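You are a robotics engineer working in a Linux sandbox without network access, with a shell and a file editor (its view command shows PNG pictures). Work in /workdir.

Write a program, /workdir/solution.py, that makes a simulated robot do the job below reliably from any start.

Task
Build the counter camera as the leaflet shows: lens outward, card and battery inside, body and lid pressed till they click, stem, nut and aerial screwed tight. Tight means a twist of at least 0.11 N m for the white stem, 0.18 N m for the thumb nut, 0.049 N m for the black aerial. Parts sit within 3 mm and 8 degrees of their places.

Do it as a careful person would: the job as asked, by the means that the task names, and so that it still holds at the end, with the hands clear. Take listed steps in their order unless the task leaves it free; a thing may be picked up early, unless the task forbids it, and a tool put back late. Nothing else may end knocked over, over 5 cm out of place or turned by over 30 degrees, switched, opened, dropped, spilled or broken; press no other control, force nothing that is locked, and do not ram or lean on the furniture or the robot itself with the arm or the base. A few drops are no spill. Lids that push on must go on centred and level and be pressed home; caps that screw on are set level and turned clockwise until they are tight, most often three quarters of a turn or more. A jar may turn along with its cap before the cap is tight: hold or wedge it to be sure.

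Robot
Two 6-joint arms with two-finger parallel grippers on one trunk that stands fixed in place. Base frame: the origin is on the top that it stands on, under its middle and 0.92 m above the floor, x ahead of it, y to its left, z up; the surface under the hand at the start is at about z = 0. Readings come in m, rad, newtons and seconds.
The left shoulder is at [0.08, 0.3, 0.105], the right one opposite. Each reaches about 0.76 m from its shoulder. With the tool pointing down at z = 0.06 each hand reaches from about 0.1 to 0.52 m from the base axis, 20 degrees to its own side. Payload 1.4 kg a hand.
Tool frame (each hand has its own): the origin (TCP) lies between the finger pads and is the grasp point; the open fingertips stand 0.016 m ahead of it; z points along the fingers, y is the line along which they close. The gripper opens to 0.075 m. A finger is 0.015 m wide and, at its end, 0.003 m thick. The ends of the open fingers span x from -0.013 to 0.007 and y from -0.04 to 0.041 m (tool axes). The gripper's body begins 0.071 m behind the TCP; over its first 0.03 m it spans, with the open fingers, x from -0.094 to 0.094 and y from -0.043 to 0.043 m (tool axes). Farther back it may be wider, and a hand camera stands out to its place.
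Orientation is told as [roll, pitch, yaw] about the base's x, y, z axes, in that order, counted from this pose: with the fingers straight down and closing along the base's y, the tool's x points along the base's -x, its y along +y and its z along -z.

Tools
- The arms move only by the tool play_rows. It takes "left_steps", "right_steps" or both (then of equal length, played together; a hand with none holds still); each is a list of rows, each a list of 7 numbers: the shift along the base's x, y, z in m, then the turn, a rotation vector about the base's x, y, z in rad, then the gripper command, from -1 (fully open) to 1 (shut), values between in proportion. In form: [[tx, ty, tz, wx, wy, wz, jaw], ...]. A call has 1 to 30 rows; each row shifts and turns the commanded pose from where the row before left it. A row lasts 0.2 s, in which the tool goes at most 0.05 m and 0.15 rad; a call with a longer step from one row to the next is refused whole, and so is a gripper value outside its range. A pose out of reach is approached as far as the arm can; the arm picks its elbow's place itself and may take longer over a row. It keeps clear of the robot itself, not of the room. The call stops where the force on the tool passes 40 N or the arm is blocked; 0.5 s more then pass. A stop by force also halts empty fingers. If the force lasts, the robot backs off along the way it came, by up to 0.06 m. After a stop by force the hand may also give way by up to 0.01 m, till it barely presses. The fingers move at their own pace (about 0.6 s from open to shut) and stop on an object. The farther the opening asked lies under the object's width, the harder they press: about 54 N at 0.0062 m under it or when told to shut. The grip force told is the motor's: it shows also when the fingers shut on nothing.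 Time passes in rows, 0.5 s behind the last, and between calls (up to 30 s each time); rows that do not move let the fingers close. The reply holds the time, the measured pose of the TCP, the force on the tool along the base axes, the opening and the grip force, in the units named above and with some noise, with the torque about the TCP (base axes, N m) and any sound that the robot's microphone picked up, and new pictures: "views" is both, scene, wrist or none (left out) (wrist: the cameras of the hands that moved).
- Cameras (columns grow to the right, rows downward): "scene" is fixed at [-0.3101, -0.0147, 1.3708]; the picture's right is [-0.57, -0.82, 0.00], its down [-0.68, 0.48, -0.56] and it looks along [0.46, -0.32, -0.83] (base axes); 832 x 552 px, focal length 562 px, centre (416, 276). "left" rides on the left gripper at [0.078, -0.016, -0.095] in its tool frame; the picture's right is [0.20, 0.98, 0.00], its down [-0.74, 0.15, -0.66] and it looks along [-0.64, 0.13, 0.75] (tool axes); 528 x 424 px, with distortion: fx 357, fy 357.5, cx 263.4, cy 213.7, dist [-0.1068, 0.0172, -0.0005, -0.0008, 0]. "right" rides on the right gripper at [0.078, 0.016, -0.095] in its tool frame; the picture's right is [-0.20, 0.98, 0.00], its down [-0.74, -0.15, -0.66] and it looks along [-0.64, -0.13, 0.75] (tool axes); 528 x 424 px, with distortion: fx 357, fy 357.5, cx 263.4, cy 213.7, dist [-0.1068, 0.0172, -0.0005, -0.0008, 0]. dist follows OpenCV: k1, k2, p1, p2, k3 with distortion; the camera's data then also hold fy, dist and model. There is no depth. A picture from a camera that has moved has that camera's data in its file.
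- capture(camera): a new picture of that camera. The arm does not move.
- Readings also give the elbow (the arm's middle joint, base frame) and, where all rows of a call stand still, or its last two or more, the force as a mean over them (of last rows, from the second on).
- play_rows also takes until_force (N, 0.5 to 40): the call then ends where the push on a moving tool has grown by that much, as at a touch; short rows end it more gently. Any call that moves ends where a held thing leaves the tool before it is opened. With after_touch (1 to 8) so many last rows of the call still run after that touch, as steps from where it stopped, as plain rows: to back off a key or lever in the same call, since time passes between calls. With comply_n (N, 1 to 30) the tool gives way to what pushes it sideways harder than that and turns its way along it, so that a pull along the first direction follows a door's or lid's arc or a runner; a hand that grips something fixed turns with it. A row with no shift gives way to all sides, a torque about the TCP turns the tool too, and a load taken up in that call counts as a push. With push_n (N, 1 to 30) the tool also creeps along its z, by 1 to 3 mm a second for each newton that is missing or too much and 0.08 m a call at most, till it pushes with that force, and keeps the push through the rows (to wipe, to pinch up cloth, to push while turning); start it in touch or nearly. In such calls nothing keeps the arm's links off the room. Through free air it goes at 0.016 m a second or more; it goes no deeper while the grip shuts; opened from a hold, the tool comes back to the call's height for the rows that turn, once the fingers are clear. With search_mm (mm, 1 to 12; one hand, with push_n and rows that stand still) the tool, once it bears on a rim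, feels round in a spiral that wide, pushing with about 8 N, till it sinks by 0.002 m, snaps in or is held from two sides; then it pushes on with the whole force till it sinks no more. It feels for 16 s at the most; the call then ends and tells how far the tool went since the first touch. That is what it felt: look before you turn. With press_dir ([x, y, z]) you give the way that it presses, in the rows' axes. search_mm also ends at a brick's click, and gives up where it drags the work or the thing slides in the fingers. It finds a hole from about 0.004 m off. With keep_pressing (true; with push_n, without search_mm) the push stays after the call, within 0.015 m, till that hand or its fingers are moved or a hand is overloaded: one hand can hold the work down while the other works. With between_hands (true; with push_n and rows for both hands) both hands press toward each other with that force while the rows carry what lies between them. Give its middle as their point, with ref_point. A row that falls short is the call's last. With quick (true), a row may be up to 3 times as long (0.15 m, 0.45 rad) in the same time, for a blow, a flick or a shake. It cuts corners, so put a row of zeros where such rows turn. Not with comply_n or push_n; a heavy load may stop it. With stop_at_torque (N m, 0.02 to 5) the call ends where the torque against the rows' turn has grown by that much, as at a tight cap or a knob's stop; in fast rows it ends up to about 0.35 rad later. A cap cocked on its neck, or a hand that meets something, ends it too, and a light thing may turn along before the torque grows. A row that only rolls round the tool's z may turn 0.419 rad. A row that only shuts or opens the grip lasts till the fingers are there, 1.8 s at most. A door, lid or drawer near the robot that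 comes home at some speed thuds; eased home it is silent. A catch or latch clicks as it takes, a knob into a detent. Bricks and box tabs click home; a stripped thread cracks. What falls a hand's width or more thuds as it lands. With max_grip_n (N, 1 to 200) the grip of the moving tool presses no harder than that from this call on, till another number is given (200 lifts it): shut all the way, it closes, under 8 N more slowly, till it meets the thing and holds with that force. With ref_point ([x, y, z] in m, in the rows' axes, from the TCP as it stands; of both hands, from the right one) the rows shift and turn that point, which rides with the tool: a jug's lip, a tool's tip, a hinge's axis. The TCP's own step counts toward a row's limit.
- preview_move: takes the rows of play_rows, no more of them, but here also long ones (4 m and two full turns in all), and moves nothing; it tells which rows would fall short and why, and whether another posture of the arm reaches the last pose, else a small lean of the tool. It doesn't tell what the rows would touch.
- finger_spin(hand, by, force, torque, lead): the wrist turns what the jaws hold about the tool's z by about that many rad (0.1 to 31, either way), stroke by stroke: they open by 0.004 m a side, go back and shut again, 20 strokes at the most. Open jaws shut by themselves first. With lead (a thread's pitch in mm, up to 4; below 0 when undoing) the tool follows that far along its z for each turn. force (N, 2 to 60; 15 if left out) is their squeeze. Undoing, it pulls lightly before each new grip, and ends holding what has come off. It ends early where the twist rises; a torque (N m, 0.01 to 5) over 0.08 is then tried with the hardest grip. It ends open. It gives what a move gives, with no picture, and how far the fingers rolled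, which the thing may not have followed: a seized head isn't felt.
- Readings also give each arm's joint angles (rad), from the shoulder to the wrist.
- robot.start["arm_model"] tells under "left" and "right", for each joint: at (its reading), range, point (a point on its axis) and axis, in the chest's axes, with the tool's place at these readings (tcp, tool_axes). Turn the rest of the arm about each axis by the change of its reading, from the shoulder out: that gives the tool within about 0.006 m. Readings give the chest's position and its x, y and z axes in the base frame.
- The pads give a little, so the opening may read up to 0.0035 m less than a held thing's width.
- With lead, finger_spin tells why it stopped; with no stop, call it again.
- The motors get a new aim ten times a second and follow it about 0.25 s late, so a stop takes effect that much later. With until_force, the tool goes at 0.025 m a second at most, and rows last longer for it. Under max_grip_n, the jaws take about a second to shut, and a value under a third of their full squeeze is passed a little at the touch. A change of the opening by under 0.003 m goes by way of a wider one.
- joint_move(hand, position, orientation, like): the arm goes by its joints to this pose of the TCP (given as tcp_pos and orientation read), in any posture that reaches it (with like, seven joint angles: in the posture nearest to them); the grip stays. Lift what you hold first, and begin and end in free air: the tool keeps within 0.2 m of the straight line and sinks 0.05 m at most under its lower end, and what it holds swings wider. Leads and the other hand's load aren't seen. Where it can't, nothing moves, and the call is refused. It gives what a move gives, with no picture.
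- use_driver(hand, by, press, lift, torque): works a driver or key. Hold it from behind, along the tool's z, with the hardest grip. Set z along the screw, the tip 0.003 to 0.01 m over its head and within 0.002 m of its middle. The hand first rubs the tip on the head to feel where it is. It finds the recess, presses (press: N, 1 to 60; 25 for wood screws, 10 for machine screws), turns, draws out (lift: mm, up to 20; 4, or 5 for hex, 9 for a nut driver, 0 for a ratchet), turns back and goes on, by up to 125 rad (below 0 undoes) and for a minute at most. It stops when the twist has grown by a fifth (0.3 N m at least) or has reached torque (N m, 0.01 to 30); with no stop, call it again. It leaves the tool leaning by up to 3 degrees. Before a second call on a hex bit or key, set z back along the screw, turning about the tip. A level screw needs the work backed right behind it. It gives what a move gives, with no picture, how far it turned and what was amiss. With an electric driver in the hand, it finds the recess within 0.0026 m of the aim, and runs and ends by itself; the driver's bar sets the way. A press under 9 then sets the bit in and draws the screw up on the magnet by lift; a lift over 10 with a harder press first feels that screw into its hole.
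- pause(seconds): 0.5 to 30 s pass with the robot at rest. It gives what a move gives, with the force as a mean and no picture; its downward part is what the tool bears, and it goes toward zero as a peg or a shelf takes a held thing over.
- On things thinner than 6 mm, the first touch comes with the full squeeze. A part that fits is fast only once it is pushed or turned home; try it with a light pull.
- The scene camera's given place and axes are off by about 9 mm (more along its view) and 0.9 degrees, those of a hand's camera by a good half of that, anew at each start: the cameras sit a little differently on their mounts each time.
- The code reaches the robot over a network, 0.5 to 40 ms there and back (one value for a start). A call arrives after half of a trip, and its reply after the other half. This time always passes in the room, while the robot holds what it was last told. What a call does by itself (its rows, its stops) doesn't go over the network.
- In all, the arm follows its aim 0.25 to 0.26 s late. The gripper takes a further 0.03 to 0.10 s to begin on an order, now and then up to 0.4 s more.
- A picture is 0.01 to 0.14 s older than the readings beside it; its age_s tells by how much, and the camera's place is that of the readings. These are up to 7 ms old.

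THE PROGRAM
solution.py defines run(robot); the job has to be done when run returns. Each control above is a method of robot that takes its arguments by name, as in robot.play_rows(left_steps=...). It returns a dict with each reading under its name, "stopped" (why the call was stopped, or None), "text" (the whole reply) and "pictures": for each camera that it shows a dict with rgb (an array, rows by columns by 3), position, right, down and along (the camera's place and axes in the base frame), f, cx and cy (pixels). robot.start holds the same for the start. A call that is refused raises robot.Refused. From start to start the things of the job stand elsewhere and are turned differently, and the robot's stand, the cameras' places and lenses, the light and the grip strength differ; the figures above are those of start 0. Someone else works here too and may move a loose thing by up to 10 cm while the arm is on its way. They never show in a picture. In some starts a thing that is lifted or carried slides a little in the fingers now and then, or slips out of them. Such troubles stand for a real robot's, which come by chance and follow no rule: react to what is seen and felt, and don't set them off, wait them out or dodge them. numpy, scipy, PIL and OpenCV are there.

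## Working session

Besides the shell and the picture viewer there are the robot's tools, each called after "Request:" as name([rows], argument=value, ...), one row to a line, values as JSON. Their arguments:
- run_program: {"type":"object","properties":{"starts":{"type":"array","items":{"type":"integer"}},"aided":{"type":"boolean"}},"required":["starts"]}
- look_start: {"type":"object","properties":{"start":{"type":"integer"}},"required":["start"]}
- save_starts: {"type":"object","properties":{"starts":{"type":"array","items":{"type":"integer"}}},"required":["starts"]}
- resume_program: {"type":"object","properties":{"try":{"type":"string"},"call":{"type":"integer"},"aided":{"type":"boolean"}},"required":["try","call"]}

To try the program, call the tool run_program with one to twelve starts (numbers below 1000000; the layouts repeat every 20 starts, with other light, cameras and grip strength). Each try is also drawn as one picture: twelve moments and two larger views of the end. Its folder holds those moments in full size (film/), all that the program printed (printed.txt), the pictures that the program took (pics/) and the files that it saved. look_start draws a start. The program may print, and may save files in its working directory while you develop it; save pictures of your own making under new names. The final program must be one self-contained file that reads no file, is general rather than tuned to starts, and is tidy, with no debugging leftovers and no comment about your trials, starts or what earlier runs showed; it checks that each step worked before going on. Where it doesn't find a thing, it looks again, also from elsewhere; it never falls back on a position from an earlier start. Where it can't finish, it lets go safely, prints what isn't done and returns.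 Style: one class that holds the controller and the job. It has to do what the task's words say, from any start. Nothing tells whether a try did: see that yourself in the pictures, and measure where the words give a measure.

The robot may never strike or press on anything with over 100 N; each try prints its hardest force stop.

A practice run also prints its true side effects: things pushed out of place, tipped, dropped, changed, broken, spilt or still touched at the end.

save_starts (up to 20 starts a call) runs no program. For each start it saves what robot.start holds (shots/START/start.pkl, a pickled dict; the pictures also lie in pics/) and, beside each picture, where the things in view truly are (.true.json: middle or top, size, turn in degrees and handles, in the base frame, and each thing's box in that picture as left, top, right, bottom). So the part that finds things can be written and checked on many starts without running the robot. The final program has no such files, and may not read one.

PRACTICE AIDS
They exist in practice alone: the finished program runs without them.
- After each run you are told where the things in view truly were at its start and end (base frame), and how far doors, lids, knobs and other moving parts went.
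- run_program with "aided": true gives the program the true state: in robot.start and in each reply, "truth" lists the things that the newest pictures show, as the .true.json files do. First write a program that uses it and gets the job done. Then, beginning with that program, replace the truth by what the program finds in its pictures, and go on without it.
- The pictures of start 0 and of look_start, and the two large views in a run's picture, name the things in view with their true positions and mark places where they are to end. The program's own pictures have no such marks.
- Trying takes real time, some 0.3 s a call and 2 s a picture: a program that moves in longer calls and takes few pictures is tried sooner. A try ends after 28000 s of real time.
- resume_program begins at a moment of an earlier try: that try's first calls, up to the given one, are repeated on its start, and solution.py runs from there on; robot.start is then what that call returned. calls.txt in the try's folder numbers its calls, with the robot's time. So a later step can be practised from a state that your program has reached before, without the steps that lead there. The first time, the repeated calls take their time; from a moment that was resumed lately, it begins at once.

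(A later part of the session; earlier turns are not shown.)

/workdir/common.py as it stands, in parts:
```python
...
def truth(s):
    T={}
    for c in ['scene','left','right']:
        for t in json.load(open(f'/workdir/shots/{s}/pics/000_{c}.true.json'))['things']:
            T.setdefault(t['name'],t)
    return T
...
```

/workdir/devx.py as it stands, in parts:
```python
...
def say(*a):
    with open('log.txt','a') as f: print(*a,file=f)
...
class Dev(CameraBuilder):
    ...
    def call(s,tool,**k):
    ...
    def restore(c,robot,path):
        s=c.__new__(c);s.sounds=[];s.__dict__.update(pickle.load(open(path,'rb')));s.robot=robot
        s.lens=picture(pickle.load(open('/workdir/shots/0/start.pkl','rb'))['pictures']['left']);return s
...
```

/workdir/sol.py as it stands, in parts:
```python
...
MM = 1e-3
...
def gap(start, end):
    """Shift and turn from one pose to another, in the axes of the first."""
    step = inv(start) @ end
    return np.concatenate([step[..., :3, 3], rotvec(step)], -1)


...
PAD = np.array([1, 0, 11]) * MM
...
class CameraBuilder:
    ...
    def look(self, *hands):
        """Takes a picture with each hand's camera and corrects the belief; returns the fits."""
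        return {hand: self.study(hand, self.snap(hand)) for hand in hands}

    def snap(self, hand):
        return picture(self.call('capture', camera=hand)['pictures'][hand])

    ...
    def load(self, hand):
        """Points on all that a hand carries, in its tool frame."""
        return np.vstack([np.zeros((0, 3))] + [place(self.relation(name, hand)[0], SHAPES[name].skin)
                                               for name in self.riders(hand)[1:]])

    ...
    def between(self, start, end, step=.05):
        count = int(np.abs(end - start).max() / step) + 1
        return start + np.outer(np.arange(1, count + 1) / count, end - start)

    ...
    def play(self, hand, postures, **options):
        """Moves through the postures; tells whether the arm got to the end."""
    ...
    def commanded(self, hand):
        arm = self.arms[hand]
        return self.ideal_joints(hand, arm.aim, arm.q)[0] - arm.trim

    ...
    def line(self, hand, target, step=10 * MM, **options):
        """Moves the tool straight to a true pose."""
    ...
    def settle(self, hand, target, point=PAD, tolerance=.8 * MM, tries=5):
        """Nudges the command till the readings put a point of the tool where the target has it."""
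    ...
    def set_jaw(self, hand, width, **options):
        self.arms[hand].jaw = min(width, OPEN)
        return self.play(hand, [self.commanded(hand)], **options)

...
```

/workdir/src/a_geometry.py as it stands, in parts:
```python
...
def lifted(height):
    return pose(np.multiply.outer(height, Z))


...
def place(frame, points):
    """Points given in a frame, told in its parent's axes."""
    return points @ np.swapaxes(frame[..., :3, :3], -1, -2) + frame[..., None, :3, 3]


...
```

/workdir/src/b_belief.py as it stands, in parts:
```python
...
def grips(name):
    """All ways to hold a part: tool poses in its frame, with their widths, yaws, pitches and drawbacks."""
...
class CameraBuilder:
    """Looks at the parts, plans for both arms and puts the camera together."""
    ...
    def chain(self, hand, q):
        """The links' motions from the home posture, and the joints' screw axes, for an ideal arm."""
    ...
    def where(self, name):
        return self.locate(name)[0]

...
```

Request:
resume_program(try="011_start12", call=630, aided=true)

```text
start 12: the program ran to its end; ended at 1024 s after 166 calls; force stops 0; side effects: none; picture: runs/012_start12/film.png
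truly, at the start (base frame, m): round black foot middle [0.33, 0.012, 0.017], turned -70.0 degrees; grey arm middle [0.361, 0.221, 0.015], turned 174.0 degrees; red memory card middle [0.158, -0.07, 0.024], turned -90.0 degrees; white stem middle [0.46, 0.243, 0.059], turned -87.0 degrees; thumb nut middle [0.217, 0.156, 0.008], turned -98.0 degrees; white camera body middle [0.471, -0.118, 0.036], turned 97.0 degrees; grey lid middle [0.151, 0.081, 0.012], turned 180.0 degrees; black aerial middle [0.463, 0.183, 0.052], turned -87.0 degrees; blue parts board middle [0.376, 0.209, 0.01], turned -87.0 degrees; green tray middle [0.527, -0.387, 0.008], turned -90.0 degrees; small green bag middle [0.298, -0.47, 0.049], its own corners [[0.194, -0.388, 0.049], [0.184, -0.538, 0.049], [0.384, -0.551, 0.048], [0.394, -0.401, 0.048]], 100% lying open; small red bag middle [0.296, -0.467, 0.045], its own corners [[0.187, -0.392, 0.044], [0.186, -0.542, 0.045], [0.386, -0.542, 0.044], [0.387, -0.392, 0.044]], 100% lying open; small red bag middle [0.297, -0.469, 0.041], its own corners [[0.187, -0.394, 0.041], [0.188, -0.544, 0.041], [0.388, -0.544, 0.04], [0.387, -0.394, 0.04]], 100% lying open; small blue bag middle [0.294, -0.468, 0.037], its own corners [[0.185, -0.394, 0.037], [0.185, -0.544, 0.036], [0.385, -0.543, 0.036], [0.385, -0.393, 0.036]], 100% lying open; small red bag middle [0.293, -0.465, 0.033], its own corners [[0.178, -0.399, 0.032], [0.189, -0.548, 0.032], [0.389, -0.533, 0.032], [0.377, -0.384, 0.032]], 100% lying open; small red bag middle [0.294, -0.481, 0.051], its own corners [[0.19, -0.398, 0.051], [0.179, -0.547, 0.051], [0.379, -0.562, 0.05], [0.389, -0.412, 0.051]], 100% lying open
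truly, at the end (base frame, m): round black foot middle [0.33, 0.012, 0.017], turned -70.0 degrees; grey arm middle [0.319, 0.054, 0.104], turned -165.0 degrees; white stem middle [0.33, 0.012, 0.073], turned -101.0 degrees; thumb nut middle [0.33, 0.012, 0.119], turned -121.0 degrees; white camera body middle [0.311, 0.085, 0.139], turned -164.0 degrees; grey lid middle [0.308, 0.094, 0.177], turned -164.0 degrees; black aerial middle [0.318, 0.057, 0.209], turned -43.0 degrees; blue parts block middle [0.184, -0.07, 0.01], turned -90.0 degrees; blue parts board middle [0.376, 0.209, 0.01], turned -87.0 degrees; spares drawer middle [0.042, 0.09, -0.092], slid to 0.0 (shut 0.0, open 0.25); camera leaflet middle [0.624, -0.078, 0.133], turned -90.0 degrees
truly, parts that move: spares drawer slides from 0 (shut) to 250 (open) mm: 0 at the start, 0 to 0 on the way, 0 at the end
```

```bash
cd /workdir; grep -v "snapshot\|look" runs/012_start12/log.txt | cut -c1-330 | sed -n 8,150p; awk '$1>=650 && $1<=670' runs/012_start12/lag.txt | awk '{printf "%s %s st%s n%s dq:",$1,$2,$3,$4; for(i=0;i<6;i++) printf " %.1f",($(5+i)-$(11+i))*1000; printf " F:"; for(i=23;i<=28;i++) printf " %s",$i; print ""}'
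```

```text
feel True 2
#642 t813 play_r l n1 [307.2  92.8 180.2] F[ 0. -0.  2.] M0.01 w55.8 g40 {'until_force': 12} 
#643 t814 play_r l n1 [307.2  92.8 177.9] F[ 0. -1.  0.] M-0.06 w62.7 g0  
#644 t816 play_r l n4 [307.2  90.9 209.4] F[-1.  1. -3.] M-0.04 w62.7 g0  
NOTE lid rise 2.1 | true lid [308, 93, 178] -165.0 0 arm [319, 54, 104] -165.0 0 foot [330, 12, 17] -70.0 0
#647 t820 play_r l n1 [307.4  90.5 209.8] F[-1. -0.  0.] M0.06 w0.0 g2 {'max_grip_n': 10} 
#648 t821 play_r l n2 [305.8  92.8 199.5] F[ 2. -0.  0.] M0.01 w0.0 g2  
#649 t822 play_r l n1 [306.2  95.1 200.4] F[ 0. -0.  0.] M0.04 w0.0 g3  
#652 t824 play_r l n3 [307.1  94.9 196.7] F[ 0. -0.  3.] M0.03 w0.0 g2  
NOTE lid 4 rise 2.2 | true lid [308, 93, 178] -165.0 0 arm [319, 54, 104] -165.0 0 foot [330, 12, 17] -70.0 0
#654 t825 play_r l n2 [306.7  94.6 196.1] F[1. 2. 7.] M-0.07 w0.0 g2  
NOTE lid 10 rise 2.2 | true lid [309, 93, 178] -165.0 0 arm [319, 54, 104] -165.0 0 foot [330, 12, 17] -70.0 0
#656 t826 play_r l n3 [306.7  94.7 195.6] F[-1.  3.  9.] M-0.04 w0.0 g2  
NOTE lid 16 rise 2.1 | true lid [309, 93, 178] -165.0 0 arm [319, 54, 104] -165.0 0 foot [330, 12, 17] -70.0 0
#658 t828 play_r l n2 [306.7  94.3 194.9] F[-3.  4. 10.] M0.04 w0.0 g2  
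NOTE lid 22 rise 2.1 | true lid [309, 93, 178] -165.0 1 arm [319, 54, 104] -165.0 0 foot [330, 12, 17] -70.0 0
#660 t829 play_r l n2 [307.3  94.3 193.7] F[-2.  4. 12.] M0.01 w0.0 g3  heard: snap, pop
NOTE lid 28 rise 2.0 | true lid [309, 93, 177] -165.0 0 arm [319, 54, 104] -165.0 0 foot [330, 12, 17] -70.0 0
#662 t831 play_r l n5 [305.8  95.6 214.2] F[-1.  1. -3.] M-0.05 w0.0 g2  
NOTE lid rise 0.7 | true lid [309, 93, 177] -165.0 0 arm [319, 54, 104] -165.0 0 foot [330, 12, 17] -70.0 0
===== aerial
#665 t835 play_r l n12 [463.8 179.7  92.9] F[ 2. -0.  1.] M-0.05 w29.0 g0  
#667 t836 play_r l n1 [463.5 180.3  93.6] F[ 1. -0.  0.] M-0.06 w29.0 g0  
#668 t838 play_r l n5 [464.3 180.9  46.3] F[ 3. -1.  2.] M0.03 w29.0 g0 {'until_force': 15} 
#670 t840 play_r l n1 [462.6 181.8  43. ] F[ 4. -0.  1.] M0.01 w29.0 g0  
#671 t841 play_r l n1 [462.  181.7  41.2] F[-0. -1.  0.] M0.02 w13.0 g18 {'max_grip_n': 20} 
#672 t842 play_r l n3 [460.8 181.1  64.9] F[ 2. -0.  0.] M-0.01 w13.0 g18  
#673 t846 play_r l n13 [318.7  53.7 222.4] F[ 2. -1.  0.] M-0.04 w12.9 g18  
#675 t849 play_r r n8 [227.6  -4.6 207.1] F[ 1.  1. -0.] M0.02 w74.9 g0  
cams ['left', 'right']
#678 t851 play_r l n3 [318.2  53.9 213.4] F[ 2. -3.  3.] M-0.02 w12.9 g18  
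#679 t852 play_r l n1 [318.3  54.5 213.2] F[-0.  0. -0.] M-0.01 w12.9 g18  
#682 t853 play_r l n2 [318.5  55.4 210.5] F[ 2. -2.  3.] M-0.01 w12.9 g18  
#683 t854 play_r l n1 [318.2  55.  210.4] F[1. 0. 0.] M-0.03 w12.9 g18  
    aerial bel [316.3  56.9 223. ] yaw -165.4 tilt 0.7 | true ([0.318, 0.057, 0.223], -45.0, 1)
    body bel [309.2  85.4 140.3] yaw -165.3 tilt 0.5 | true ([0.311, 0.085, 0.139], -165.0, 0)
#686 t856 play_r l n4 [318.1  55.8 205.5] F[0. 0. 1.] M0.04 w12.9 g18  
#687 t857 play_r l n2 [317.7  55.3 203.9] F[ 2. -1.  2.] M0.02 w12.9 g18  
feel True 2
#688 t858 play_r l n1 [318.2  55.3 201.2] F[ 2. -2.  2.] M-0.01 w12.9 g18 {'until_force': 12} 
NOTE aerial rise 5.1 | true aeri [317, 57, 214] -46.0 1 arm [319, 54, 104] -165.0 0 foot [330, 12, 17] -70.0 0
#691 t860 play_r l n1 [318.2  54.9 200.6] F[ 0. -1.  1.] M0.01 w19.8 g0  
#692 t862 play_r l n5 [317.5  54.9 247.8] F[-1.  2. -1.] M0.03 w19.8 g0  
NOTE aerial rise 3.3 | true aeri [318, 57, 212] -45.0 0 arm [319, 54, 104] -165.0 0 foot [330, 12, 17] -70.0 0
#695 t866 play_r r n13 [ 334.6 -374.5  234.4] F[-0. -1. -0.] M0.02 w74.9 g0  
#696 t868 play_r l n7 [318.7  54.  271.9] F[ 1. -0.  0.] M0.00 w26.2 g0  
#697 t873 play_r r n17 [254.3 -12.8 163.5] F[1. 1. 0.] M-0.02 w74.9 g0  
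#700 t877 play_r l n7 [317.6  56.3 202.7] F[ 1. -1.  1.] M0.00 w26.2 g0 {'until_force': 15} 
#701 t879 play_r l n7 [317.1  56.3 205.1] F[-2.  2. -3.] M-0.02 w26.2 g0  
#702 t880 play_r l n1 [317.3  56.5 205.4] F[-1.  1. -0.] M-0.01 w13.4 g13 {'max_grip_n': 12} 
#703 t885 play_r l n12 [316.2  56.3 205.1] F[-1.  1.  0.] M0.05 w13.4 g13 {'stop_at_torque': 0.0735} 
#704 t886 play_r l n1 [316.5  55.5 204.4] F[-2.  0. -2.] M0.04 w23.2 g0  
#705 t889 play_r l n13 [317.6  55.3 205.1] F[-2.  3. -2.] M-0.08 w23.2 g0  
NOTE aerial 0 6 -0.01 0.05 rise 3.4 | true aeri [318, 57, 212] -135.0 0 arm [319, 54, 104] -165.0 0 foot [330, 12, 17] -70.0 0
#708 t890 play_r l n1 [317.   56.8 205.6] F[-2.  2. -2.] M-0.02 w23.2 g0  
#709 t891 play_r l n1 [317.6  55.8 204.7] F[ 0.  1. -1.] M-0.01 w13.3 g11 {'max_grip_n': 12} 
#710 t896 play_r l n12 [316.6  56.  204.1] F[-2.  1. -0.] M0.07 w13.3 g11 {'stop_at_torque': 0.0735} 
#711 t896 play_r l n1 [316.1  55.8 203.8] F[-0.  0. -0.] M0.03 w23.3 g0  
#712 t900 play_r l n13 [317.5  57.9 204.2] F[ 0.  0. -0.] M-0.04 w23.3 g0  
NOTE aerial 1 6 -0.01 0.07 rise 3.0 | true aeri [318, 57, 212] 135.0 0 arm [319, 54, 104] -165.0 0 foot [330, 12, 17] -70.0 0
#715 t901 play_r l n1 [316.9  56.7 204.9] F[-0.  1.  0.] M-0.02 w23.3 g0  
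#716 t902 play_r l n1 [317.   56.7 205. ] F[0. 0. 0.] M-0.02 w13.7 g11 {'max_grip_n': 12} 
#717 t906 play_r l n12 [316.2  55.3 204.1] F[-3.  2.  0.] M0.06 w13.7 g11 {'stop_at_torque': 0.0735} 
#718 t907 play_r l n1 [316.4  56.1 203.5] F[-1. -0. -0.] M-0.02 w23.3 g0  
#719 t910 play_r l n13 [319.5  58.7 204.3] F[-1.  0. -1.] M0.01 w23.3 g0  
NOTE aerial 2 6 -0.02 0.06 rise 2.8 | true aeri [318, 57, 212] 46.0 0 arm [319, 54, 104] -165.0 0 foot [330, 12, 17] -70.0 0
#722 t912 play_r l n1 [317.4  57.  204.6] F[-0.  1. -1.] M0.04 w23.3 g0  
#723 t913 play_r l n1 [317.6  56.4 204.4] F[-0.  2. -0.] M0.02 w13.5 g10 {'max_grip_n': 12} 
#724 t917 play_r l n12 [317.1  55.6 204.2] F[-2.  0.  0.] M0.06 w13.5 g10 {'stop_at_torque': 0.0735} 
#725 t918 play_r l n1 [316.9  55.8 203.9] F[-0. -1.  1.] M0.02 w23.4 g0  
#726 t922 play_r l n13 [317.6  57.7 204.9] F[-2.  3. -3.] M-0.02 w23.4 g0  
NOTE aerial 3 6 0.02 0.06 rise 2.5 | true aeri [318, 57, 211] -44.0 0 arm [319, 54, 104] -165.0 0 foot [330, 12, 17] -70.0 0
#729 t924 play_r l n1 [317.6  56.7 205.2] F[-0. -0. -1.] M0.04 w13.4 g10 {'max_grip_n': 12} 
#730 t928 play_r l n12 [316.8  55.7 204.2] F[-2.  2.  0.] M0.09 w13.4 g10 {'stop_at_torque': 0.0735} 
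#731 t929 play_r l n1 [316.3  55.5 204. ] F[-1. -0. -0.] M-0.01 w23.2 g0  
#732 t932 play_r l n13 [316.7  57.3 204.8] F[-2.  2. -3.] M0.02 w23.2 g0  
NOTE aerial 4 6 0.04 0.09 rise 2.3 | true aeri [318, 57, 211] -134.0 0 arm [319, 54, 104] -165.0 0 foot [330, 12, 17] -70.0 0
#735 t934 play_r l n1 [317.4  56.8 205. ] F[1. 0. 1.] M0.02 w13.3 g10 {'max_grip_n': 12} 
#736 t938 play_r l n12 [316.6  56.  204.2] F[-1.  0. -0.] M0.09 w13.3 g11 {'stop_at_torque': 0.0735} 
#737 t939 play_r l n1 [315.8  56.5 202.9] F[ 1. -1.  1.] M-0.01 w23.3 g0  
#738 t943 play_r l n13 [316.6  56.4 203.9] F[ 1. -1.  1.] M-0.03 w23.3 g0  
NOTE aerial 5 6 0.02 0.09 rise 2.0 | true aeri [318, 57, 211] 136.0 0 arm [319, 54, 104] -165.0 0 foot [330, 12, 17] -70.0 0
#741 t945 play_r l n1 [318.1  56.2 204.2] F[ 1. -2.  2.] M0.02 w13.3 g14 {'max_grip_n': 12} 
#742 t948 play_r l n12 [315.6  55.  203.4] F[-3.  1. -1.] M0.04 w13.3 g14 {'stop_at_torque': 0.0735} 
#743 t949 play_r l n1 [315.3  55.7 201.6] F[-1. -0. -0.] M0.05 w23.4 g0  
#744 t952 play_r l n13 [316.3  56.4 203.8] F[-1.  3. -3.] M-0.02 w23.4 g0  
NOTE aerial 6 6 0.02 0.04 rise 1.8 | true aeri [318, 57, 211] 46.0 0 arm [319, 54, 104] -165.0 0 foot [330, 12, 17] -70.0 0
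#747 t954 play_r l n1 [316.9  56.8 204. ] F[ 1. -0.  0.] M-0.01 w13.5 g10 {'max_grip_n': 12} 
#748 t959 play_r l n12 [316.   55.8 203.4] F[-1. -0. -0.] M0.05 w13.5 g10 {'stop_at_torque': 0.0735} 
#749 t960 play_r l n1 [315.5  54.2 202.4] F[-1. -0. -1.] M0.05 w23.6 g0  
#750 t963 play_r l n13 [317.4  56.7 203.8] F[0. 0. 1.] M-0.05 w23.6 g0  
NOTE aerial 7 6 -0.01 0.05 rise 1.6 | true aeri [318, 57, 210] -43.0 0 arm [319, 54, 104] -165.0 0 foot [330, 12, 17] -70.0 0
#753 t965 play_r l n1 [317.7  57.  203.2] F[-0.  0.  1.] M0.01 w13.5 g10 {'max_grip_n': 12} 
#754 t970 play_r l n12 [315.8  54.9 202.6] F[-4.  2. -1.] M0.08 w13.5 g10 {'stop_at_torque': 0.0735} 
#755 t970 play_r l n1 [315.1  54.1 203.4] F[ 0. -0. -0.] M0.09 w23.5 g0  
#756 t973 play_r l n13 [317.9  58.  203.3] F[-2.  2. -3.] M0.02 w23.5 g0  
NOTE aerial 8 6 0.01 0.08 rise 1.3 | true aeri [317, 57, 210] -133.0 0 arm [319, 54, 104] -165.0 0 foot [330, 12, 17] -70.0 0
#759 t975 play_r l n1 [316.1  56.7 202.7] F[ 0. -1.  2.] M-0.04 w23.5 g0  
#760 t976 play_r l n1 [316.5  56.1 201.4] F[-1.  1.  0.] M0.00 w13.5 g11 {'max_grip_n': 12} 
#761 t980 play_r l n12 [316.4  56.7 200.9] F[ 0. -1.  0.] M0.05 w13.5 g11 {'stop_at_torque': 0.0735} 
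#762 t981 play_r l n1 [316.6  56.6 200.8] F[-1.  0. -1.] M0.04 w23.3 g0  
#763 t984 play_r l n13 [317.   57.8 201.8] F[-2.  4. -2.] M-0.06 w23.3 g0  
NOTE aerial 9 6 0.0 0.05 rise 1.0 | true aeri [318, 57, 210] 137.0 0 arm [319, 54, 104] -165.0 0 foot [330, 12, 17] -70.0 0
#766 t985 play_r l n1 [317.1  56.4 202.2] F[ 0.  0. -1.] M-0.03 w23.3 g0  
#767 t986 play_r l n1 [317.2  56.3 202. ] F[-1.  1.  0.] M-0.04 w13.5 g10 {'max_grip_n': 12} 
#768 t991 play_r l n12 [316.7  55.8 201.2] F[-2.  2.  1.] M0.04 w13.5 g10 {'stop_at_torque': 0.0735} 
#769 t992 play_r l n1 [316.3  54.9 200.5] F[ 1. -0.  0.] M0.00 w23.6 g0  
#770 t995 play_r l n13 [318.   55.9 203. ] F[ 1. -0.  1.] M-0.02 w23.6 g0  
NOTE aerial 10 6 -0.04 0.04 rise 0.9 | true aeri [318, 57, 210] 48.0 0 arm [319, 54, 104] -165.0 0 foot [330, 12, 17] -70.0 0
#773 t996 play_r l n1 [316.9  56.9 203. ] F[-1.  2. -1.] M0.00 w23.6 g0  
#774 t998 play_r l n1 [317.4  57.1 202.7] F[-0. -1.  0.] M0.03 w13.5 g10 {'max_grip_n': 12} 
#775 t1003 play_r l n12 [317.2  56.2 202.5] F[ 2. -0.  1.] M-0.08 w13.5 g11 {'stop_at_torque': 0.0735} stopped in row 12 (left hand): the torque grew by the amount asked; the commanded pose is now the measured one
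#776 t1004 play_r l n1 [316.5  56.6 201.8] F[0. 0. 0.] M-0.02 w23.6 g0  
#777 t1007 play_r l n13 [316.5  57.8 202.2] F[-1.  1. -2.] M-0.01 w23.6 g0  
NOTE aerial 11 6 0.03 -0.08 rise 0.7 | true aeri [318, 57, 209] -39.0 0 arm [319, 54, 104] -165.0 0 foot [330, 12, 17] -70.0 0
#780 t1009 play_r l n1 [318.1  56.5 202.2] F[ 1. -2.  2.] M0.07 w23.6 g0  
#781 t1009 play_r l n1 [316.7  57.  202.4] F[0. 1. 0.] M0.03 w23.6 g0  
#782 t1011 play_r l n1 [316.6  56.8 202.4] F[0. 0. 1.] M0.02 w13.2 g10 {'max_grip_n': 12} 
#783 t1012 play_r l n12 [315.7  56.5 202.5] F[-1.  2. -3.] M-0.10 w13.3 g9 {'stop_at_torque': 0.0735} stopped in row 3 (left hand): the torque grew by the amount asked; the commanded pose is now the measured one
#784 t1013 play_r l n1 [315.8  56.6 202.6] F[ 1. -1. -1.] M0.02 w23.6 g0  
#785 t1014 play_r l n1 [318.3  57.2 201.9] F[-1.  3. -3.] M-0.05 w23.6 g0  
NOTE aerial 12 0 0.02 -0.1 rise 0.7 | true aeri [318, 57, 209] -42.0 0 arm [319, 54, 104] -165.0 0 foot [330, 12, 17] -70.0 0
#788 t1015 play_r l n1 [316.7  57.5 202.1] F[-1.  2. -1.] M-0.02 w23.6 g0  
#789 t1016 play_r l n1 [316.6  57.3 202.2] F[ 0. -1.  1.] M0.03 w13.3 g10 {'max_grip_n': 12} 
#790 t1018 play_r l n12 [316.   56.1 202.1] F[-1.  1.  0.] M-0.10 w13.2 g10 {'stop_at_torque': 0.0735} stopped in row 3 (left hand): the torque grew by the amount asked; the commanded pose is now the measured one
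#791 t1018 play_r l n1 [315.7  55.8 202.1] F[ 0. -0.  0.] M-0.02 w23.4 g0  
#792 t1019 play_r l n1 [316.1  57.5 202.3] F[-1.  2. -3.] M-0.02 w23.4 g0  
NOTE aerial 13 0 0.03 -0.1 rise 0.8 | true aeri [318, 57, 209] -43.0 0 arm [319, 54, 104] -165.0 0 foot [330, 12, 17] -70.0 0
#795 t1022 play_r l n7 [314.9  56.4 201.1] F[ 2. -2.  2.] M0.05 w23.4 g0  
#796 t1024 play_r l n8 [316.2  57.  272. ] F[-2.  1. -2.] M-0.01 w23.4 g0  
screw True
652 left st0 n3 dq: 1.4 4.7 14.6 -3.6 3.7 7.8 F: 0.4 -0.1 2.7 0.05 0.03 0.03
654 left st0 n2 dq: -3.6 13.4 24.7 -7.7 1.5 3.6 F: 1.4 1.9 7.4 0.07 0.07 -0.07
656 left st0 n3 dq: -1.1 24.6 32.0 -9.2 0.2 0.2 F: -1.2 2.7 8.7 0.06 0.09 -0.04
658 left st0 n2 dq: 1.6 34.8 39.2 -11.5 4.2 4.1 F: -2.7 3.6 9.9 0.07 0.05 0.04
660 left st0 n2 dq: 0.4 42.0 48.1 -14.7 1.7 2.6 F: -2.4 4.3 12.5 0.1 0.12 0.01
662 left st0 n5 dq: 3.9 4.8 -9.1 7.1 3.7 6.4 F: -0.8 0.6 -2.9 -0.02 -0.02 -0.05
665 left st0 n12 dq: -8.5 5.3 8.7 -1.8 3.3 -1.3 F: 2.1 -0.3 0.6 0.0 -0.04 -0.05
667 left st0 n1 dq: -3.3 0.3 16.3 -10.3 3.3 0.6 F: 1.1 -0.1 0.1 -0.01 0.04 -0.06
668 left st0 n5 dq: -1.7 -1.7 11.9 -5.0 2.6 0.3 F: 3.1 -0.7 1.9 -0.02 0.07 0.03
670 left st0 n1 dq: -2.3 -2.5 7.4 0.0 4.3 0.1 F: 3.7 -0.5 0.6 -0.01 0.03 0.01
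```

View /workdir/runs/012_start12/film.png

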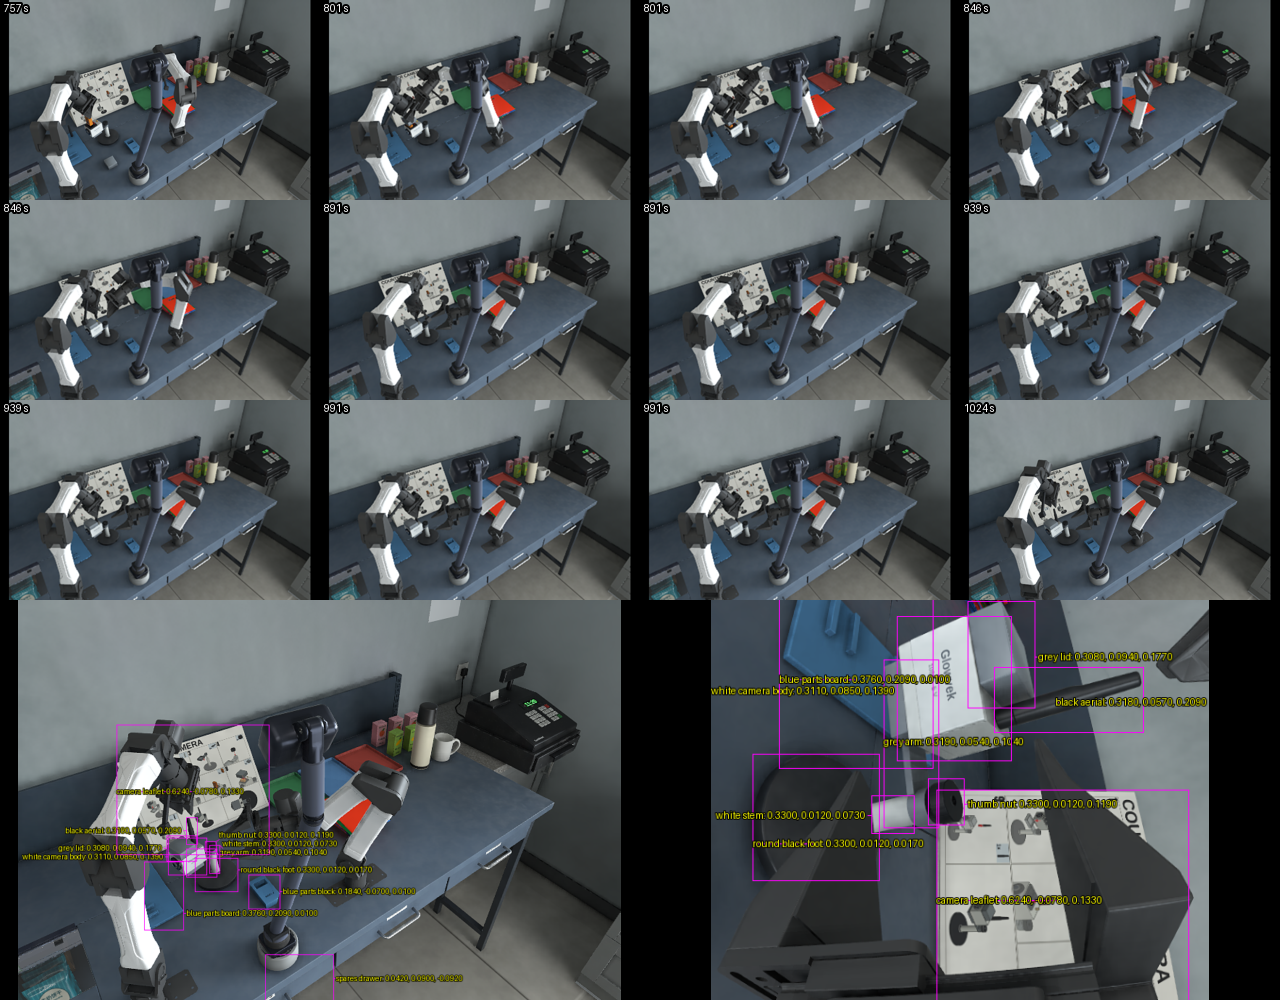

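```bash
cd /workdir; grep snapshot runs/012_start12/log.txt; cat > solution.py <<'E'
import sys; sys.path.insert(0,'/workdir')
from devx import *
@guard
def run(robot):
    c=Dev.restore(robot,'/workdir/runs/012_start12/snap_lid.pkl')
    h='left';name='lid';cams=c.cams
    def pull():
        ways=grips('lid');tools=c.where('lid')@ways.tools
        k=np.argmin(norm(gap(c.where(h),tools)[:,3:],axis=1));T=tools[k]
        c.line(h,lifted(30*MM)@T);c.set_jaw(h,ways.widths[k]+10*MM);c.line(h,T);c.settle(h,T);c.set_jaw(h,0,max_grip_n=40)
        c.sounds=[]
        for d in range(4,50,4):
            c.line(h,lifted(d*MM)@T,3*MM);c.look('right');c.note(name,d);say(c.truth['body']['centre'],c.truth['body']['tilt'])
            if c.sounds or c.where(h)[2,3]>T[2,3]+6*MM:break
    pull()
    c.look(*cams)
E
```

```text
=== snapshot lid_loose call 651
=== snapshot lid call 664
=== snapshot aerial_over call 675
=== snapshot aerial_on call 694
=== snapshot aerial call 796
```

Request:
resume_program(try="012_start12", call=664, aided=true)

```text
start 12: the program ran to its end; ended at 841 s after 14 calls; force stops 0; side effects: cam lid is still touched; picture: runs/013_start12/film.png
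truly, at the start (base frame, m): round black foot middle [0.33, 0.012, 0.017], turned -70.0 degrees; grey arm middle [0.361, 0.221, 0.015], turned 174.0 degrees; red memory card middle [0.158, -0.07, 0.024], turned -90.0 degrees; white stem middle [0.46, 0.243, 0.059], turned -87.0 degrees; thumb nut middle [0.217, 0.156, 0.008], turned -98.0 degrees; white camera body middle [0.471, -0.118, 0.036], turned 97.0 degrees; grey lid middle [0.151, 0.081, 0.012], turned 180.0 degrees; black aerial middle [0.463, 0.183, 0.052], turned -87.0 degrees; blue parts board middle [0.376, 0.209, 0.01], turned -87.0 degrees; green tray middle [0.527, -0.387, 0.008], turned -90.0 degrees; small green bag middle [0.298, -0.47, 0.049], its own corners [[0.194, -0.388, 0.049], [0.184, -0.538, 0.049], [0.384, -0.551, 0.048], [0.394, -0.401, 0.048]], 100% lying open; small red bag middle [0.296, -0.467, 0.045], its own corners [[0.187, -0.392, 0.044], [0.186, -0.542, 0.045], [0.386, -0.542, 0.044], [0.387, -0.392, 0.044]], 100% lying open; small red bag middle [0.297, -0.469, 0.041], its own corners [[0.187, -0.394, 0.041], [0.188, -0.544, 0.041], [0.388, -0.544, 0.04], [0.387, -0.394, 0.04]], 100% lying open; small blue bag middle [0.294, -0.468, 0.037], its own corners [[0.185, -0.394, 0.037], [0.185, -0.544, 0.036], [0.385, -0.543, 0.036], [0.385, -0.393, 0.036]], 100% lying open; small red bag middle [0.293, -0.465, 0.033], its own corners [[0.178, -0.399, 0.032], [0.189, -0.548, 0.032], [0.389, -0.533, 0.032], [0.377, -0.384, 0.032]], 100% lying open; small red bag middle [0.294, -0.481, 0.051], its own corners [[0.19, -0.398, 0.051], [0.179, -0.547, 0.051], [0.379, -0.562, 0.05], [0.389, -0.412, 0.051]], 100% lying open
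truly, at the end (base frame, m): round black foot middle [0.33, 0.012, 0.017], turned -70.0 degrees; grey arm middle [0.319, 0.054, 0.104], turned -165.0 degrees; white stem middle [0.33, 0.012, 0.073], turned -100.0 degrees; thumb nut middle [0.33, 0.012, 0.119], turned -121.0 degrees; white camera body middle [0.306, 0.088, 0.148], turned -165.0 degrees; grey lid middle [0.305, 0.096, 0.185], turned -165.0 degrees; black aerial middle [0.463, 0.183, 0.052], turned -87.0 degrees; blue parts block middle [0.184, -0.07, 0.01], turned -90.0 degrees; blue parts board middle [0.376, 0.209, 0.01], turned -87.0 degrees; camera leaflet middle [0.624, -0.078, 0.133], turned -90.0 degrees; spares drawer middle [0.042, 0.09, -0.092], slid to 0.0 (shut 0.0, open 0.25)
truly, parts that move: spares drawer slides from 0 (shut) to 250 (open) mm: 0 at the start, 0 to 0 on the way, 0 at the end
```

```bash
cd /workdir; grep -v "snapshot\|look" runs/013_start12/log.txt | cut -c1-330; grep -i "snap\|pop" runs/01[0-3]_start12/calls.txt | cut -c1-200 | head
```

```text
#665 t832 play_r l n1 [307.   94.8 209.3] F[ 0. -1.  1.] M-0.02 w0.0 g2  
#666 t833 play_r l n1 [307.6  94.4 207.7] F[-0.  0. -0.] M0.03 w66.2 g0  
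#667 t834 play_r l n3 [308.7  93.  177.4] F[ 3. -1.  3.] M-0.05 w66.2 g0  
#668 t835 play_r l n1 [307.3  93.4 177. ] F[ 1.  1. -0.] M0.00 w66.2 g0  
#669 t836 play_r l n1 [306.6  93.5 179.2] F[-3.  1. -3.] M0.00 w66.2 g0  
#670 t837 play_r l n1 [307.   93.3 179.8] F[ 0. -1. -1.] M0.00 w55.3 g41 {'max_grip_n': 40} 
#671 t838 play_r l n2 [306.9  93.5 181.5] F[ 0.  0. -1.] M0.01 w55.3 g41  
NOTE lid 4 rise 2.3 | true lid [308, 94, 178] -165.0 0 arm [319, 54, 104] -165.0 0 foot [330, 12, 17] -70.0 0
[0.31, 0.085, 0.141] 0
#673 t839 play_r l n2 [306.8  93.3 184.2] F[-0.  0. -2.] M0.01 w55.3 g40  
NOTE lid 8 rise 1.4 | true lid [308, 94, 181] -165.0 0 arm [319, 54, 104] -165.0 0 foot [330, 12, 17] -70.0 0
[0.31, 0.085, 0.143] 0
#675 t840 play_r l n2 [303.9  95.5 188.3] F[ 0. -0. -3.] M-0.02 w55.3 g41  
NOTE lid 12 rise 1.4 | true lid [305, 96, 185] -165.0 1 arm [319, 54, 104] -165.0 0 foot [330, 12, 17] -70.0 0
[0.306, 0.088, 0.148] 1
```

```bash
cd /workdir; grep -n "heard" runs/0*/log.txt | cut -c1-260; grep -v "snapshot\|look" runs/010_start12/log.txt | cut -c1-250 | sed -n '/===== body/,/===== battery/p'
```

```text
runs/010_start12/log.txt:320:#529 t684 play_r r n1 [310.9  82.9 143.6] F[0. 1. 2.] M0.02 w55.7 g46  heard: snap
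runs/011_start12/log.txt:77:#655 t824 play_r l n13 [474.9 185.1  97.4] F[-3. -0.  8.] M0.01 w55.0 g39  heard: pop
runs/012_start12/log.txt:39:#660 t829 play_r l n2 [307.3  94.3 193.7] F[-2.  4. 12.] M0.01 w0.0 g3  heard: snap, pop
===== body
#488 t646 play_r r n14 [ 468.2 -120.5   88.7] F[ 0. -1. -1.] M0.01 w71.9 g0  
#490 t647 play_r r n1 [ 469.  -120.8   90.5] F[ 1. -0. -0.] M-0.01 w71.9 g0  
#491 t649 play_r r n5 [ 469.8 -120.    45.4] F[-1. -0.  0.] M0.00 w71.9 g0 {'until_force': 15} 
#493 t650 play_r r n1 [ 468.2 -120.7   41.6] F[-1. -0.  0.] M-0.02 w71.9 g0  
#494 t651 play_r r n1 [ 469.4 -119.4   42.4] F[0. 0. 0.] M0.01 w71.9 g0  
#495 t652 play_r r n1 [ 468.7 -119.6   41.6] F[3. 1. 0.] M0.04 w55.7 g46 {'max_grip_n': 45} 
#496 t653 play_r r n3 [ 464.3 -121.3   59.9] F[-3. -2. -2.] M0.03 w55.7 g46  
#497 t656 play_r l n14 [332.1 366.9 231.7] F[-0.  0.  0.] M-0.02 w38.6 g0  
#498 t661 play_r r n17 [312.1  78.  161.7] F[-1. -2. -2.] M-0.03 w55.7 g46  
#500 t666 play_r l n13 [222.3 122.5 218. ] F[-1. -0.  1.] M0.03 w75.0 g0  
cams ['right', 'left']
#503 t668 play_r r n3 [312.2  78.9 152.2] F[ 0.  0. -1.] M0.00 w55.7 g46  
#504 t669 play_r r n1 [311.7  82.4 153.7] F[ 3.  2. -1.] M-0.03 w55.7 g46  
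#505 t670 play_r r n1 [310.7  82.2 158. ] F[ 1. -1. -1.] M0.01 w55.7 g46  
#508 t671 play_r r n1 [311.9  82.5 156.4] F[4. 4. 2.] M-0.03 w55.7 g46  
#509 t672 play_r r n1 [310.2  82.  154. ] F[ 1.  1. -0.] M0.02 w55.7 g45  
#510 t672 play_r r n1 [310.6  81.9 153.7] F[-0. -1. -1.] M0.02 w55.7 g46  
#511 t673 play_r r n1 [311.4  82.8 157.1] F[-0. -0. -2.] M-0.02 w55.7 g45  
#514 t674 play_r r n1 [311.6  83.3 157.5] F[-1. -0. -2.] M0.01 w55.7 g46  
#515 t675 play_r r n1 [311.3  83.4 156.4] F[-0. -1. -1.] M0.02 w55.7 g45  
#516 t676 play_r r n1 [310.7  82.3 152.9] F[ 1.  2. -1.] M-0.01 w55.7 g46  
#517 t677 play_r r n1 [310.5  82.1 153.9] F[-0. -1. -2.] M-0.04 w55.7 g46  
    body bel [309.5  85.1 150.1] yaw -165.1 tilt 0.5 | true ([0.31, 0.085, 0.15], -165.0, 0)
    arm bel [318.4  54.2 104.6] yaw -165.2 tilt 0.4 | true ([0.319, 0.054, 0.104], -165.0, 0)
#518 t678 play_r r n3 [310.9  82.9 148.7] F[ 0.  1. -0.] M-0.01 w55.7 g46  
#519 t678 play_r r n1 [311.2  82.4 147.7] F[-1. -1. -2.] M-0.04 w55.7 g46  
feel True 2
#520 t679 play_r r n2 [311.3  83.  144.4] F[1. 1. 3.] M-0.02 w55.7 g46 {'until_force': 12} 
NOTE body rise 2.8 | true body [311, 85, 140] -165.0 0 arm [319, 54, 104] -165.0 0 foot [330, 12, 17] -70.0 0
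#523 t681 play_r r n1 [310.9  83.3 144.8] F[3. 2. 3.] M0.04 w55.7 g46  
NOTE body 0 rise 2.9 | true body [311, 86, 140] -165.0 0 arm [319, 54, 104] -165.0 0 foot [330, 12, 17] -70.0 0
#525 t682 play_r r n1 [311.3  83.4 144.6] F[0. 0. 3.] M-0.01 w55.7 g45  
NOTE body 1 rise 2.8 | true body [311, 86, 140] -165.0 0 arm [319, 54, 104] -165.0 0 foot [330, 12, 17] -70.0 0
#527 t683 play_r r n1 [311.2  83.4 144.5] F[0. 0. 4.] M0.00 w55.7 g46  
NOTE body 2 rise 2.9 | true body [311, 86, 140] -165.0 0 arm [319, 54, 104] -165.0 0 foot [330, 12, 17] -70.0 0
#529 t684 play_r r n1 [310.9  82.9 143.6] F[0. 1. 2.] M0.02 w55.7 g46  heard: snap
NOTE body 3 rise 2.1 | true body [311, 85, 139] -165.0 0 arm [319, 54, 104] -165.0 0 foot [330, 12, 17] -70.0 0
#531 t685 play_r r n1 [310.3  82.6 143.6] F[2. 1. 4.] M0.25 w55.7 g46  
NOTE body 4 rise 2.4 | true body [310, 85, 139] -165.0 0 arm [319, 54, 104] -165.0 0 foot [330, 12, 17] -70.0 0
#533 t686 play_r r n1 [310.3  82.8 143.9] F[ 0. -0.  3.] M0.18 w55.7 g46  
NOTE body 5 rise 2.6 | true body [310, 85, 139] -165.0 0 arm [319, 54, 104] -165.0 0 foot [330, 12, 17] -70.0 0
#535 t688 play_r r n1 [309.6  83.3 143.5] F[ 2. -0.  6.] M0.31 w55.7 g46  
NOTE body 6 rise 2.5 | true body [310, 85, 139] -165.0 0 arm [319, 54, 104] -165.0 0 foot [330, 12, 17] -70.0 0
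#537 t689 play_r r n1 [310.   83.  143.5] F[1. 1. 7.] M0.25 w55.7 g45  
NOTE body 7 rise 2.5 | true body [310, 85, 139] -165.0 0 arm [319, 54, 104] -165.0 0 foot [330, 12, 17] -70.0 0
#539 t690 play_r r n1 [310.   83.  138.1] F[-0. -0.  0.] M-0.01 w62.7 g0  
#540 t692 play_r r n6 [310.6  84.8 187.9] F[-0. -0.  0.] M0.02 w62.7 g0  
NOTE body rise 2.2 | true body [311, 85, 139] -165.0 0 arm [319, 54, 104] -165.0 0 foot [330, 12, 17] -70.0 0
===== card
#543 t696 play_r r n14 [158.6 -72.5  59.3] F[0. 0. 1.] M0.01 w18.1 g0  
#545 t698 play_r r n1 [157.7 -72.6  57.6] F[2. 0. 1.] M0.06 w18.1 g0  
#546 t699 play_r r n3 [159.1 -70.6  35.6] F[-0.  0.  1.] M0.00 w18.1 g0 {'until_force': 15} 
#548 t700 play_r r n1 [157.4 -70.6  34.9] F[1. 1. 1.] M0.02 w18.1 g0  
#549 t702 play_r r n1 [157.  -71.   33.8] F[ 1. -0.  1.] M0.00 w1.2 g32 {'max_grip_n': 20} 
#550 t703 play_r r n3 [156.1 -72.2  60.9] F[ 0.  0. -0.] M-0.01 w1.2 g32  
#551 t706 play_r l n11 [331.2 366.7 229.2] F[-1. -0. -1.] M0.05 w75.0 g0  
#552 t710 play_r r n15 [307.1  74.6 214.5] F[-0. -1. -0.] M0.02 w1.2 g32  
#554 t714 play_r l n15 [286.3 152.6 202.8] F[0. 1. 1.] M0.00 w75.0 g0  
cams ['right', 'left']
#557 t716 play_r r n4 [308.3  79.9 205. ] F[-0. -0. -0.] M-0.03 w1.2 g32  
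#560 t718 play_r r n2 [310.2  79.  199.2] F[1. 2. 2.] M-0.01 w1.2 g32  
#561 t718 play_r r n1 [310.5  79.2 198.3] F[-1. -4. -4.] M-0.03 w1.2 g32  
#562 t719 play_r r n1 [310.1  80.5 199.2] F[-1. -4. -2.] M-0.05 w1.2 g32  
#563 t720 play_r r n1 [309.1  80.7 202.1] F[-1. -3. -3.] M0.02 w1.2 g32  
#566 t722 play_r r n1 [309.6  80.8 202.5] F[1. 2. 2.] M-0.07 w1.2 g32  
#567 t722 play_r r n1 [308.9  79.8 198.4] F[-1. -3. -3.] M-0.02 w1.2 g32  
#568 t723 play_r r n1 [308.7  80.8 201.6] F[1. 4. 3.] M-0.02 w1.2 g32  
#569 t724 play_r r n1 [308.7  80.8 198.4] F[1. 2. 2.] M-0.01 w1.2 g32  
    card bel [308.8  80.8 188.9] yaw -165.4 tilt 0.8 | true ([0.31, 0.081, 0.189], -165.0, 0)
    body bel [308.8  85.9 140.8] yaw -165.4 tilt 0.9 | true ([0.311, 0.085, 0.139], -165.0, 0)
#570 t725 play_r r n3 [308.4  81.7 196.6] F[2. 1. 2.] M0.00 w1.2 g32  
#571 t726 play_r r n1 [308.9  81.2 196.6] F[1. 0. 2.] M0.02 w1.2 g32  
#572 t727 play_r r n2 [309.   81.4 196.3] F[-0. -1.  0.] M0.02 w1.2 g32  
#573 t728 play_r r n1 [309.2  80.7 196.4] F[ 0. -2. -0.] M-0.03 w1.2 g32  
#574 t728 play_r r n1 [309.3  80.7 196.5] F[-0.  0.  1.] M0.01 w1.2 g32  
#575 t729 play_r r n1 [309.4  79.6 194. ] F[0. 1. 1.] M0.03 w1.2 g33  
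feel True 6
#576 t730 play_r r n5 [310.   80.  178.8] F[1. 1. 2.] M0.00 w1.2 g32 {'until_force': 12} 
NOTE card rise 5.1 | true card [312, 80, 169] -165.0 1 arm [319, 54, 104] -165.0 0 foot [330, 12, 17] -70.0 0
#579 t732 play_r r n1 [310.6  79.3 178.7] F[-1.  2.  1.] M0.00 w8.5 g0  
#580 t733 play_r r n3 [309.5  77.3 204.7] F[-2. -2. -0.] M0.03 w8.5 g0  
NOTE card rise 1.9 | true card [312, 80, 166] -166.0 0 arm [319, 54, 104] -165.0 0 foot [330, 12, 17] -70.0 0
===== battery
```

```bash
cd /workdir; export OMP_NUM_THREADS=1; cat > kj.py <<'E'
from devx import *
import glob
np.set_printoptions(precision=2)
c=CameraBuilder(Record(start=pickle.load(open('shots/12/start.pkl','rb'))))
for f,a,b in [('runs/012_start12/lag.txt',647,665),('runs/010_start12/lag.txt',519,540)]:
    for l in open(f):
        w=l.split()
        v=np.array(w[4:],float);h=w[1];n=int(w[0])
        if not a<=n<=b:continue
        qc,q,way,F,M=v[:6],v[6:12],v[12:18],v[18:21],v[21:24]
        now=c.chain(h,q);J=np.c_[np.cross(now.axes,now.tool[:3,3]-now.points),now.axes]
        print(n,(qc-q)*1e3,-J@np.r_[F,M],-J@np.r_[0,0,1,0,0,0],q*1e3//1)
E
python3 kj.py
```

```text
647 [ 0.54 -4.37  4.27  1.21  2.43  3.68] [-0.34  0.1  -0.1  -0.17  0.18 -0.11] [0.   0.3  0.32 0.08 0.03 0.  ] [ 616.  -64. 1521. 1185. 1232. -628.]
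648 [ -2.58 -12.32  13.65 -11.5   -1.26   5.89] [ 0.23 -0.04  0.35  0.35 -0.12  0.05] [0.   0.3  0.32 0.08 0.03 0.  ] [ 610.  -80. 1576. 1154. 1229. -640.]
649 [-1.01 -6.35  9.03 -6.79  1.13  5.4 ] [ 0.01  0.06  0.12  0.04 -0.04 -0.02] [0.   0.3  0.32 0.08 0.03 0.  ] [ 601.  -94. 1589. 1145. 1225. -638.]
652 [ 1.36  4.65 14.57 -3.63  3.66  7.83] [ 0.09  0.71  0.9   0.27  0.01 -0.01] [0.   0.3  0.33 0.09 0.03 0.  ] [ 599. -114. 1628. 1106. 1223. -640.]
654 [-3.59 13.44 24.66 -7.68  1.54  3.59] [ 0.69  2.11  2.38  0.6  -0.17  0.14] [0.   0.3  0.33 0.09 0.03 0.  ] [ 605. -129. 1648. 1086. 1225. -635.]
656 [-1.14 24.55 32.05 -9.2   0.22  0.2 ] [0.37 2.77 2.45 0.16 0.05 0.  ] [0.   0.3  0.34 0.1  0.03 0.  ] [ 606. -145. 1670. 1063. 1226. -632.]
658 [  1.58  34.84  39.21 -11.47   4.19   4.12] [ 0.36  3.35  2.65 -0.04  0.06 -0.08] [0.   0.3  0.34 0.1  0.03 0.  ] [ 604. -161. 1691. 1042. 1222. -635.]
660 [  0.38  42.01  48.08 -14.67   1.65   2.56] [ 0.56  4.07  3.48  0.15  0.03 -0.05] [0.   0.3  0.34 0.1  0.03 0.  ] [ 605. -172. 1710. 1021. 1225. -633.]
662 [ 3.85  4.77 -9.07  7.09  3.74  6.39] [-0.07 -0.71 -1.04 -0.45 -0.04  0.01] [0.   0.3  0.32 0.09 0.03 0.  ] [ 600.  -85. 1525. 1193. 1222. -639.]
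665 [-8.51  5.29  8.67 -1.77  3.35 -1.31] [ 0.08  0.27  0.72  0.56 -0.    0.16] [0.   0.4  0.29 0.04 0.05 0.  ] [  172.   423.  1395.  1115.  1048. -1307.]
519 [  4.09 -11.96   4.38 -19.86  -3.84  -2.61] [-0.08 -0.76 -0.95 -0.51 -0.08 -0.09] [ 0.    0.43  0.32  0.07  0.06 -0.  ] [ 835.  407. 1259. 1019.  970. -803.]
520 [  2.99 -10.33   8.84 -20.64  -4.04  -4.82] [0.28 1.18 1.29 0.6  0.03 0.06] [ 0.    0.43  0.32  0.07  0.06 -0.  ] [ 837.  402. 1280.  997.  970. -800.]
523 [  1.27  -7.71  12.04 -22.83  -4.07  -8.03] [ 0.56  0.9   1.37  0.79 -0.07  0.12] [ 0.    0.43  0.33  0.08  0.06 -0.  ] [ 839.  399. 1286.  991.  970. -797.]
525 [  4.2   -8.27  18.83 -27.93  -2.24  -7.9 ] [ 0.01  1.16  0.93  0.19  0.12 -0.04] [ 0.    0.43  0.33  0.08  0.06 -0.  ] [ 836.  398. 1288.  987.  968. -797.]
527 [  3.27  -5.45  21.32 -29.56  -3.84  -9.13] [0.04 1.5  1.23 0.31 0.15 0.  ] [ 0.    0.43  0.33  0.08  0.06 -0.  ] [ 837.  395. 1295.  981.  970. -796.]
529 [  4.85  -4.35  23.87 -34.18  -3.13  -7.44] [-0.26  0.86  0.84  0.29  0.1   0.03] [ 0.    0.43  0.33  0.08  0.06 -0.  ] [ 835.  393. 1302.  977.  969. -798.]
531 [  3.92   3.29  18.69 -30.16  -2.82  -9.42] [ 0.16  1.11  1.17  0.12  0.08 -0.05] [ 0.    0.43  0.33  0.08  0.06 -0.  ] [ 836.  384. 1316.  965.  969. -796.]
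533 [  6.9    4.99  23.02 -33.38   0.47 -10.14] [-0.02  0.55  0.22 -0.44  0.07 -0.15] [ 0.    0.43  0.33  0.08  0.06 -0.  ] [ 833.  382. 1320.  960.  966. -795.]
535 [  2.52   7.07  26.12 -35.14  -0.86 -13.07] [ 0.41  1.64  1.3  -0.13  0.15 -0.12] [ 0.    0.43  0.33  0.08  0.06 -0.  ] [ 838.  379. 1326.  953.  967. -792.]
537 [  5.07  11.47  25.29 -33.64   2.01 -14.65] [-0.07  2.11  1.83  0.12  0.38 -0.18] [ 0.    0.43  0.33  0.08  0.06 -0.  ] [ 835.  375. 1335.  944.  964. -790.]
539 [  4.88  13.07   2.01 -12.21   2.15 -13.2 ] [-0.04 -0.03 -0.08 -0.09  0.03 -0.05] [ 0.    0.43  0.33  0.08  0.06 -0.  ] [ 835.  373. 1359.  922.  964. -792.]
540 [ 3.52  1.33 -3.39  1.13 -3.6  -7.06] [-0.02  0.23  0.09 -0.05  0.08 -0.02] [ 0.    0.43  0.33  0.08  0.06 -0.  ] [ 835.  402. 1122. 1109.  963. -791.]
```

```bash
cd /workdir; cat > solution.py <<'E'
import sys; sys.path.insert(0,'/workdir')
from devx import *
K=np.array([80,80,80,40,10,10.])
def bear(c,h,q,F,pt):
    now=c.chain(h,q);p=place(now.tool,pt[None])[0]
    c.arms[h].trim=np.zeros(6)
    start=c.commanded(h);end=q+np.cross(now.axes,p-now.points)@F/K
    c.play(h,c.between(start,end,.012))
    c.call('pause',seconds=.5);c.snap('right');t=c.truth
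    say('F',F,'read',c.reply[h+'_contact_force'],c.reply[h+'_torque'],'dq',(c.arms[h].q-q)*1e3,'body',t['body']['centre'],t['body']['tilt'],'lid',t['lid']['centre'],'foot',t['foot']['tilt'])
@guard
def run(robot):
    c=Dev.restore(robot,'/workdir/runs/012_start12/snap_lid.pkl')
    h='left';name='lid';cams=c.cams
    ways=grips('lid');tools=c.where('lid')@ways.tools
    k=np.argmin(norm(gap(c.where(h),tools)[:,3:],axis=1));T=tools[k]
    c.line(h,lifted(30*MM)@T);c.set_jaw(h,ways.widths[k]+10*MM);c.line(h,T);c.settle(h,T);c.set_jaw(h,0,max_grip_n=40)
    q=c.arms[h].q.copy();ax=c.where('body')[:3,:3]
    def ramp(d,fs,bias=0*Z):
        c.sounds=[];say('--- ramp',d)
        for f in fs:
            bear(c,h,q,f*d+bias,PAD)
            if c.sounds:break
        s=list(c.sounds);bear(c,h,q,0*Z,PAD);return s
    def click():
        if 'snap' not in ''.join(ramp(-Z,[3,6,9,12])):
            ramp(Z,[3,5]);ramp(-Z,[3,6,9,12])
    click()
    ramp(ax[:,0],[2,3,4,5,6,7,8]);click()
    ramp(ax[:,1],[2,3,4,5,6,7,8]);click()
    ramp(Z,[2,4,6,8,10,12]);click()
E
```

```text
(no output)
```

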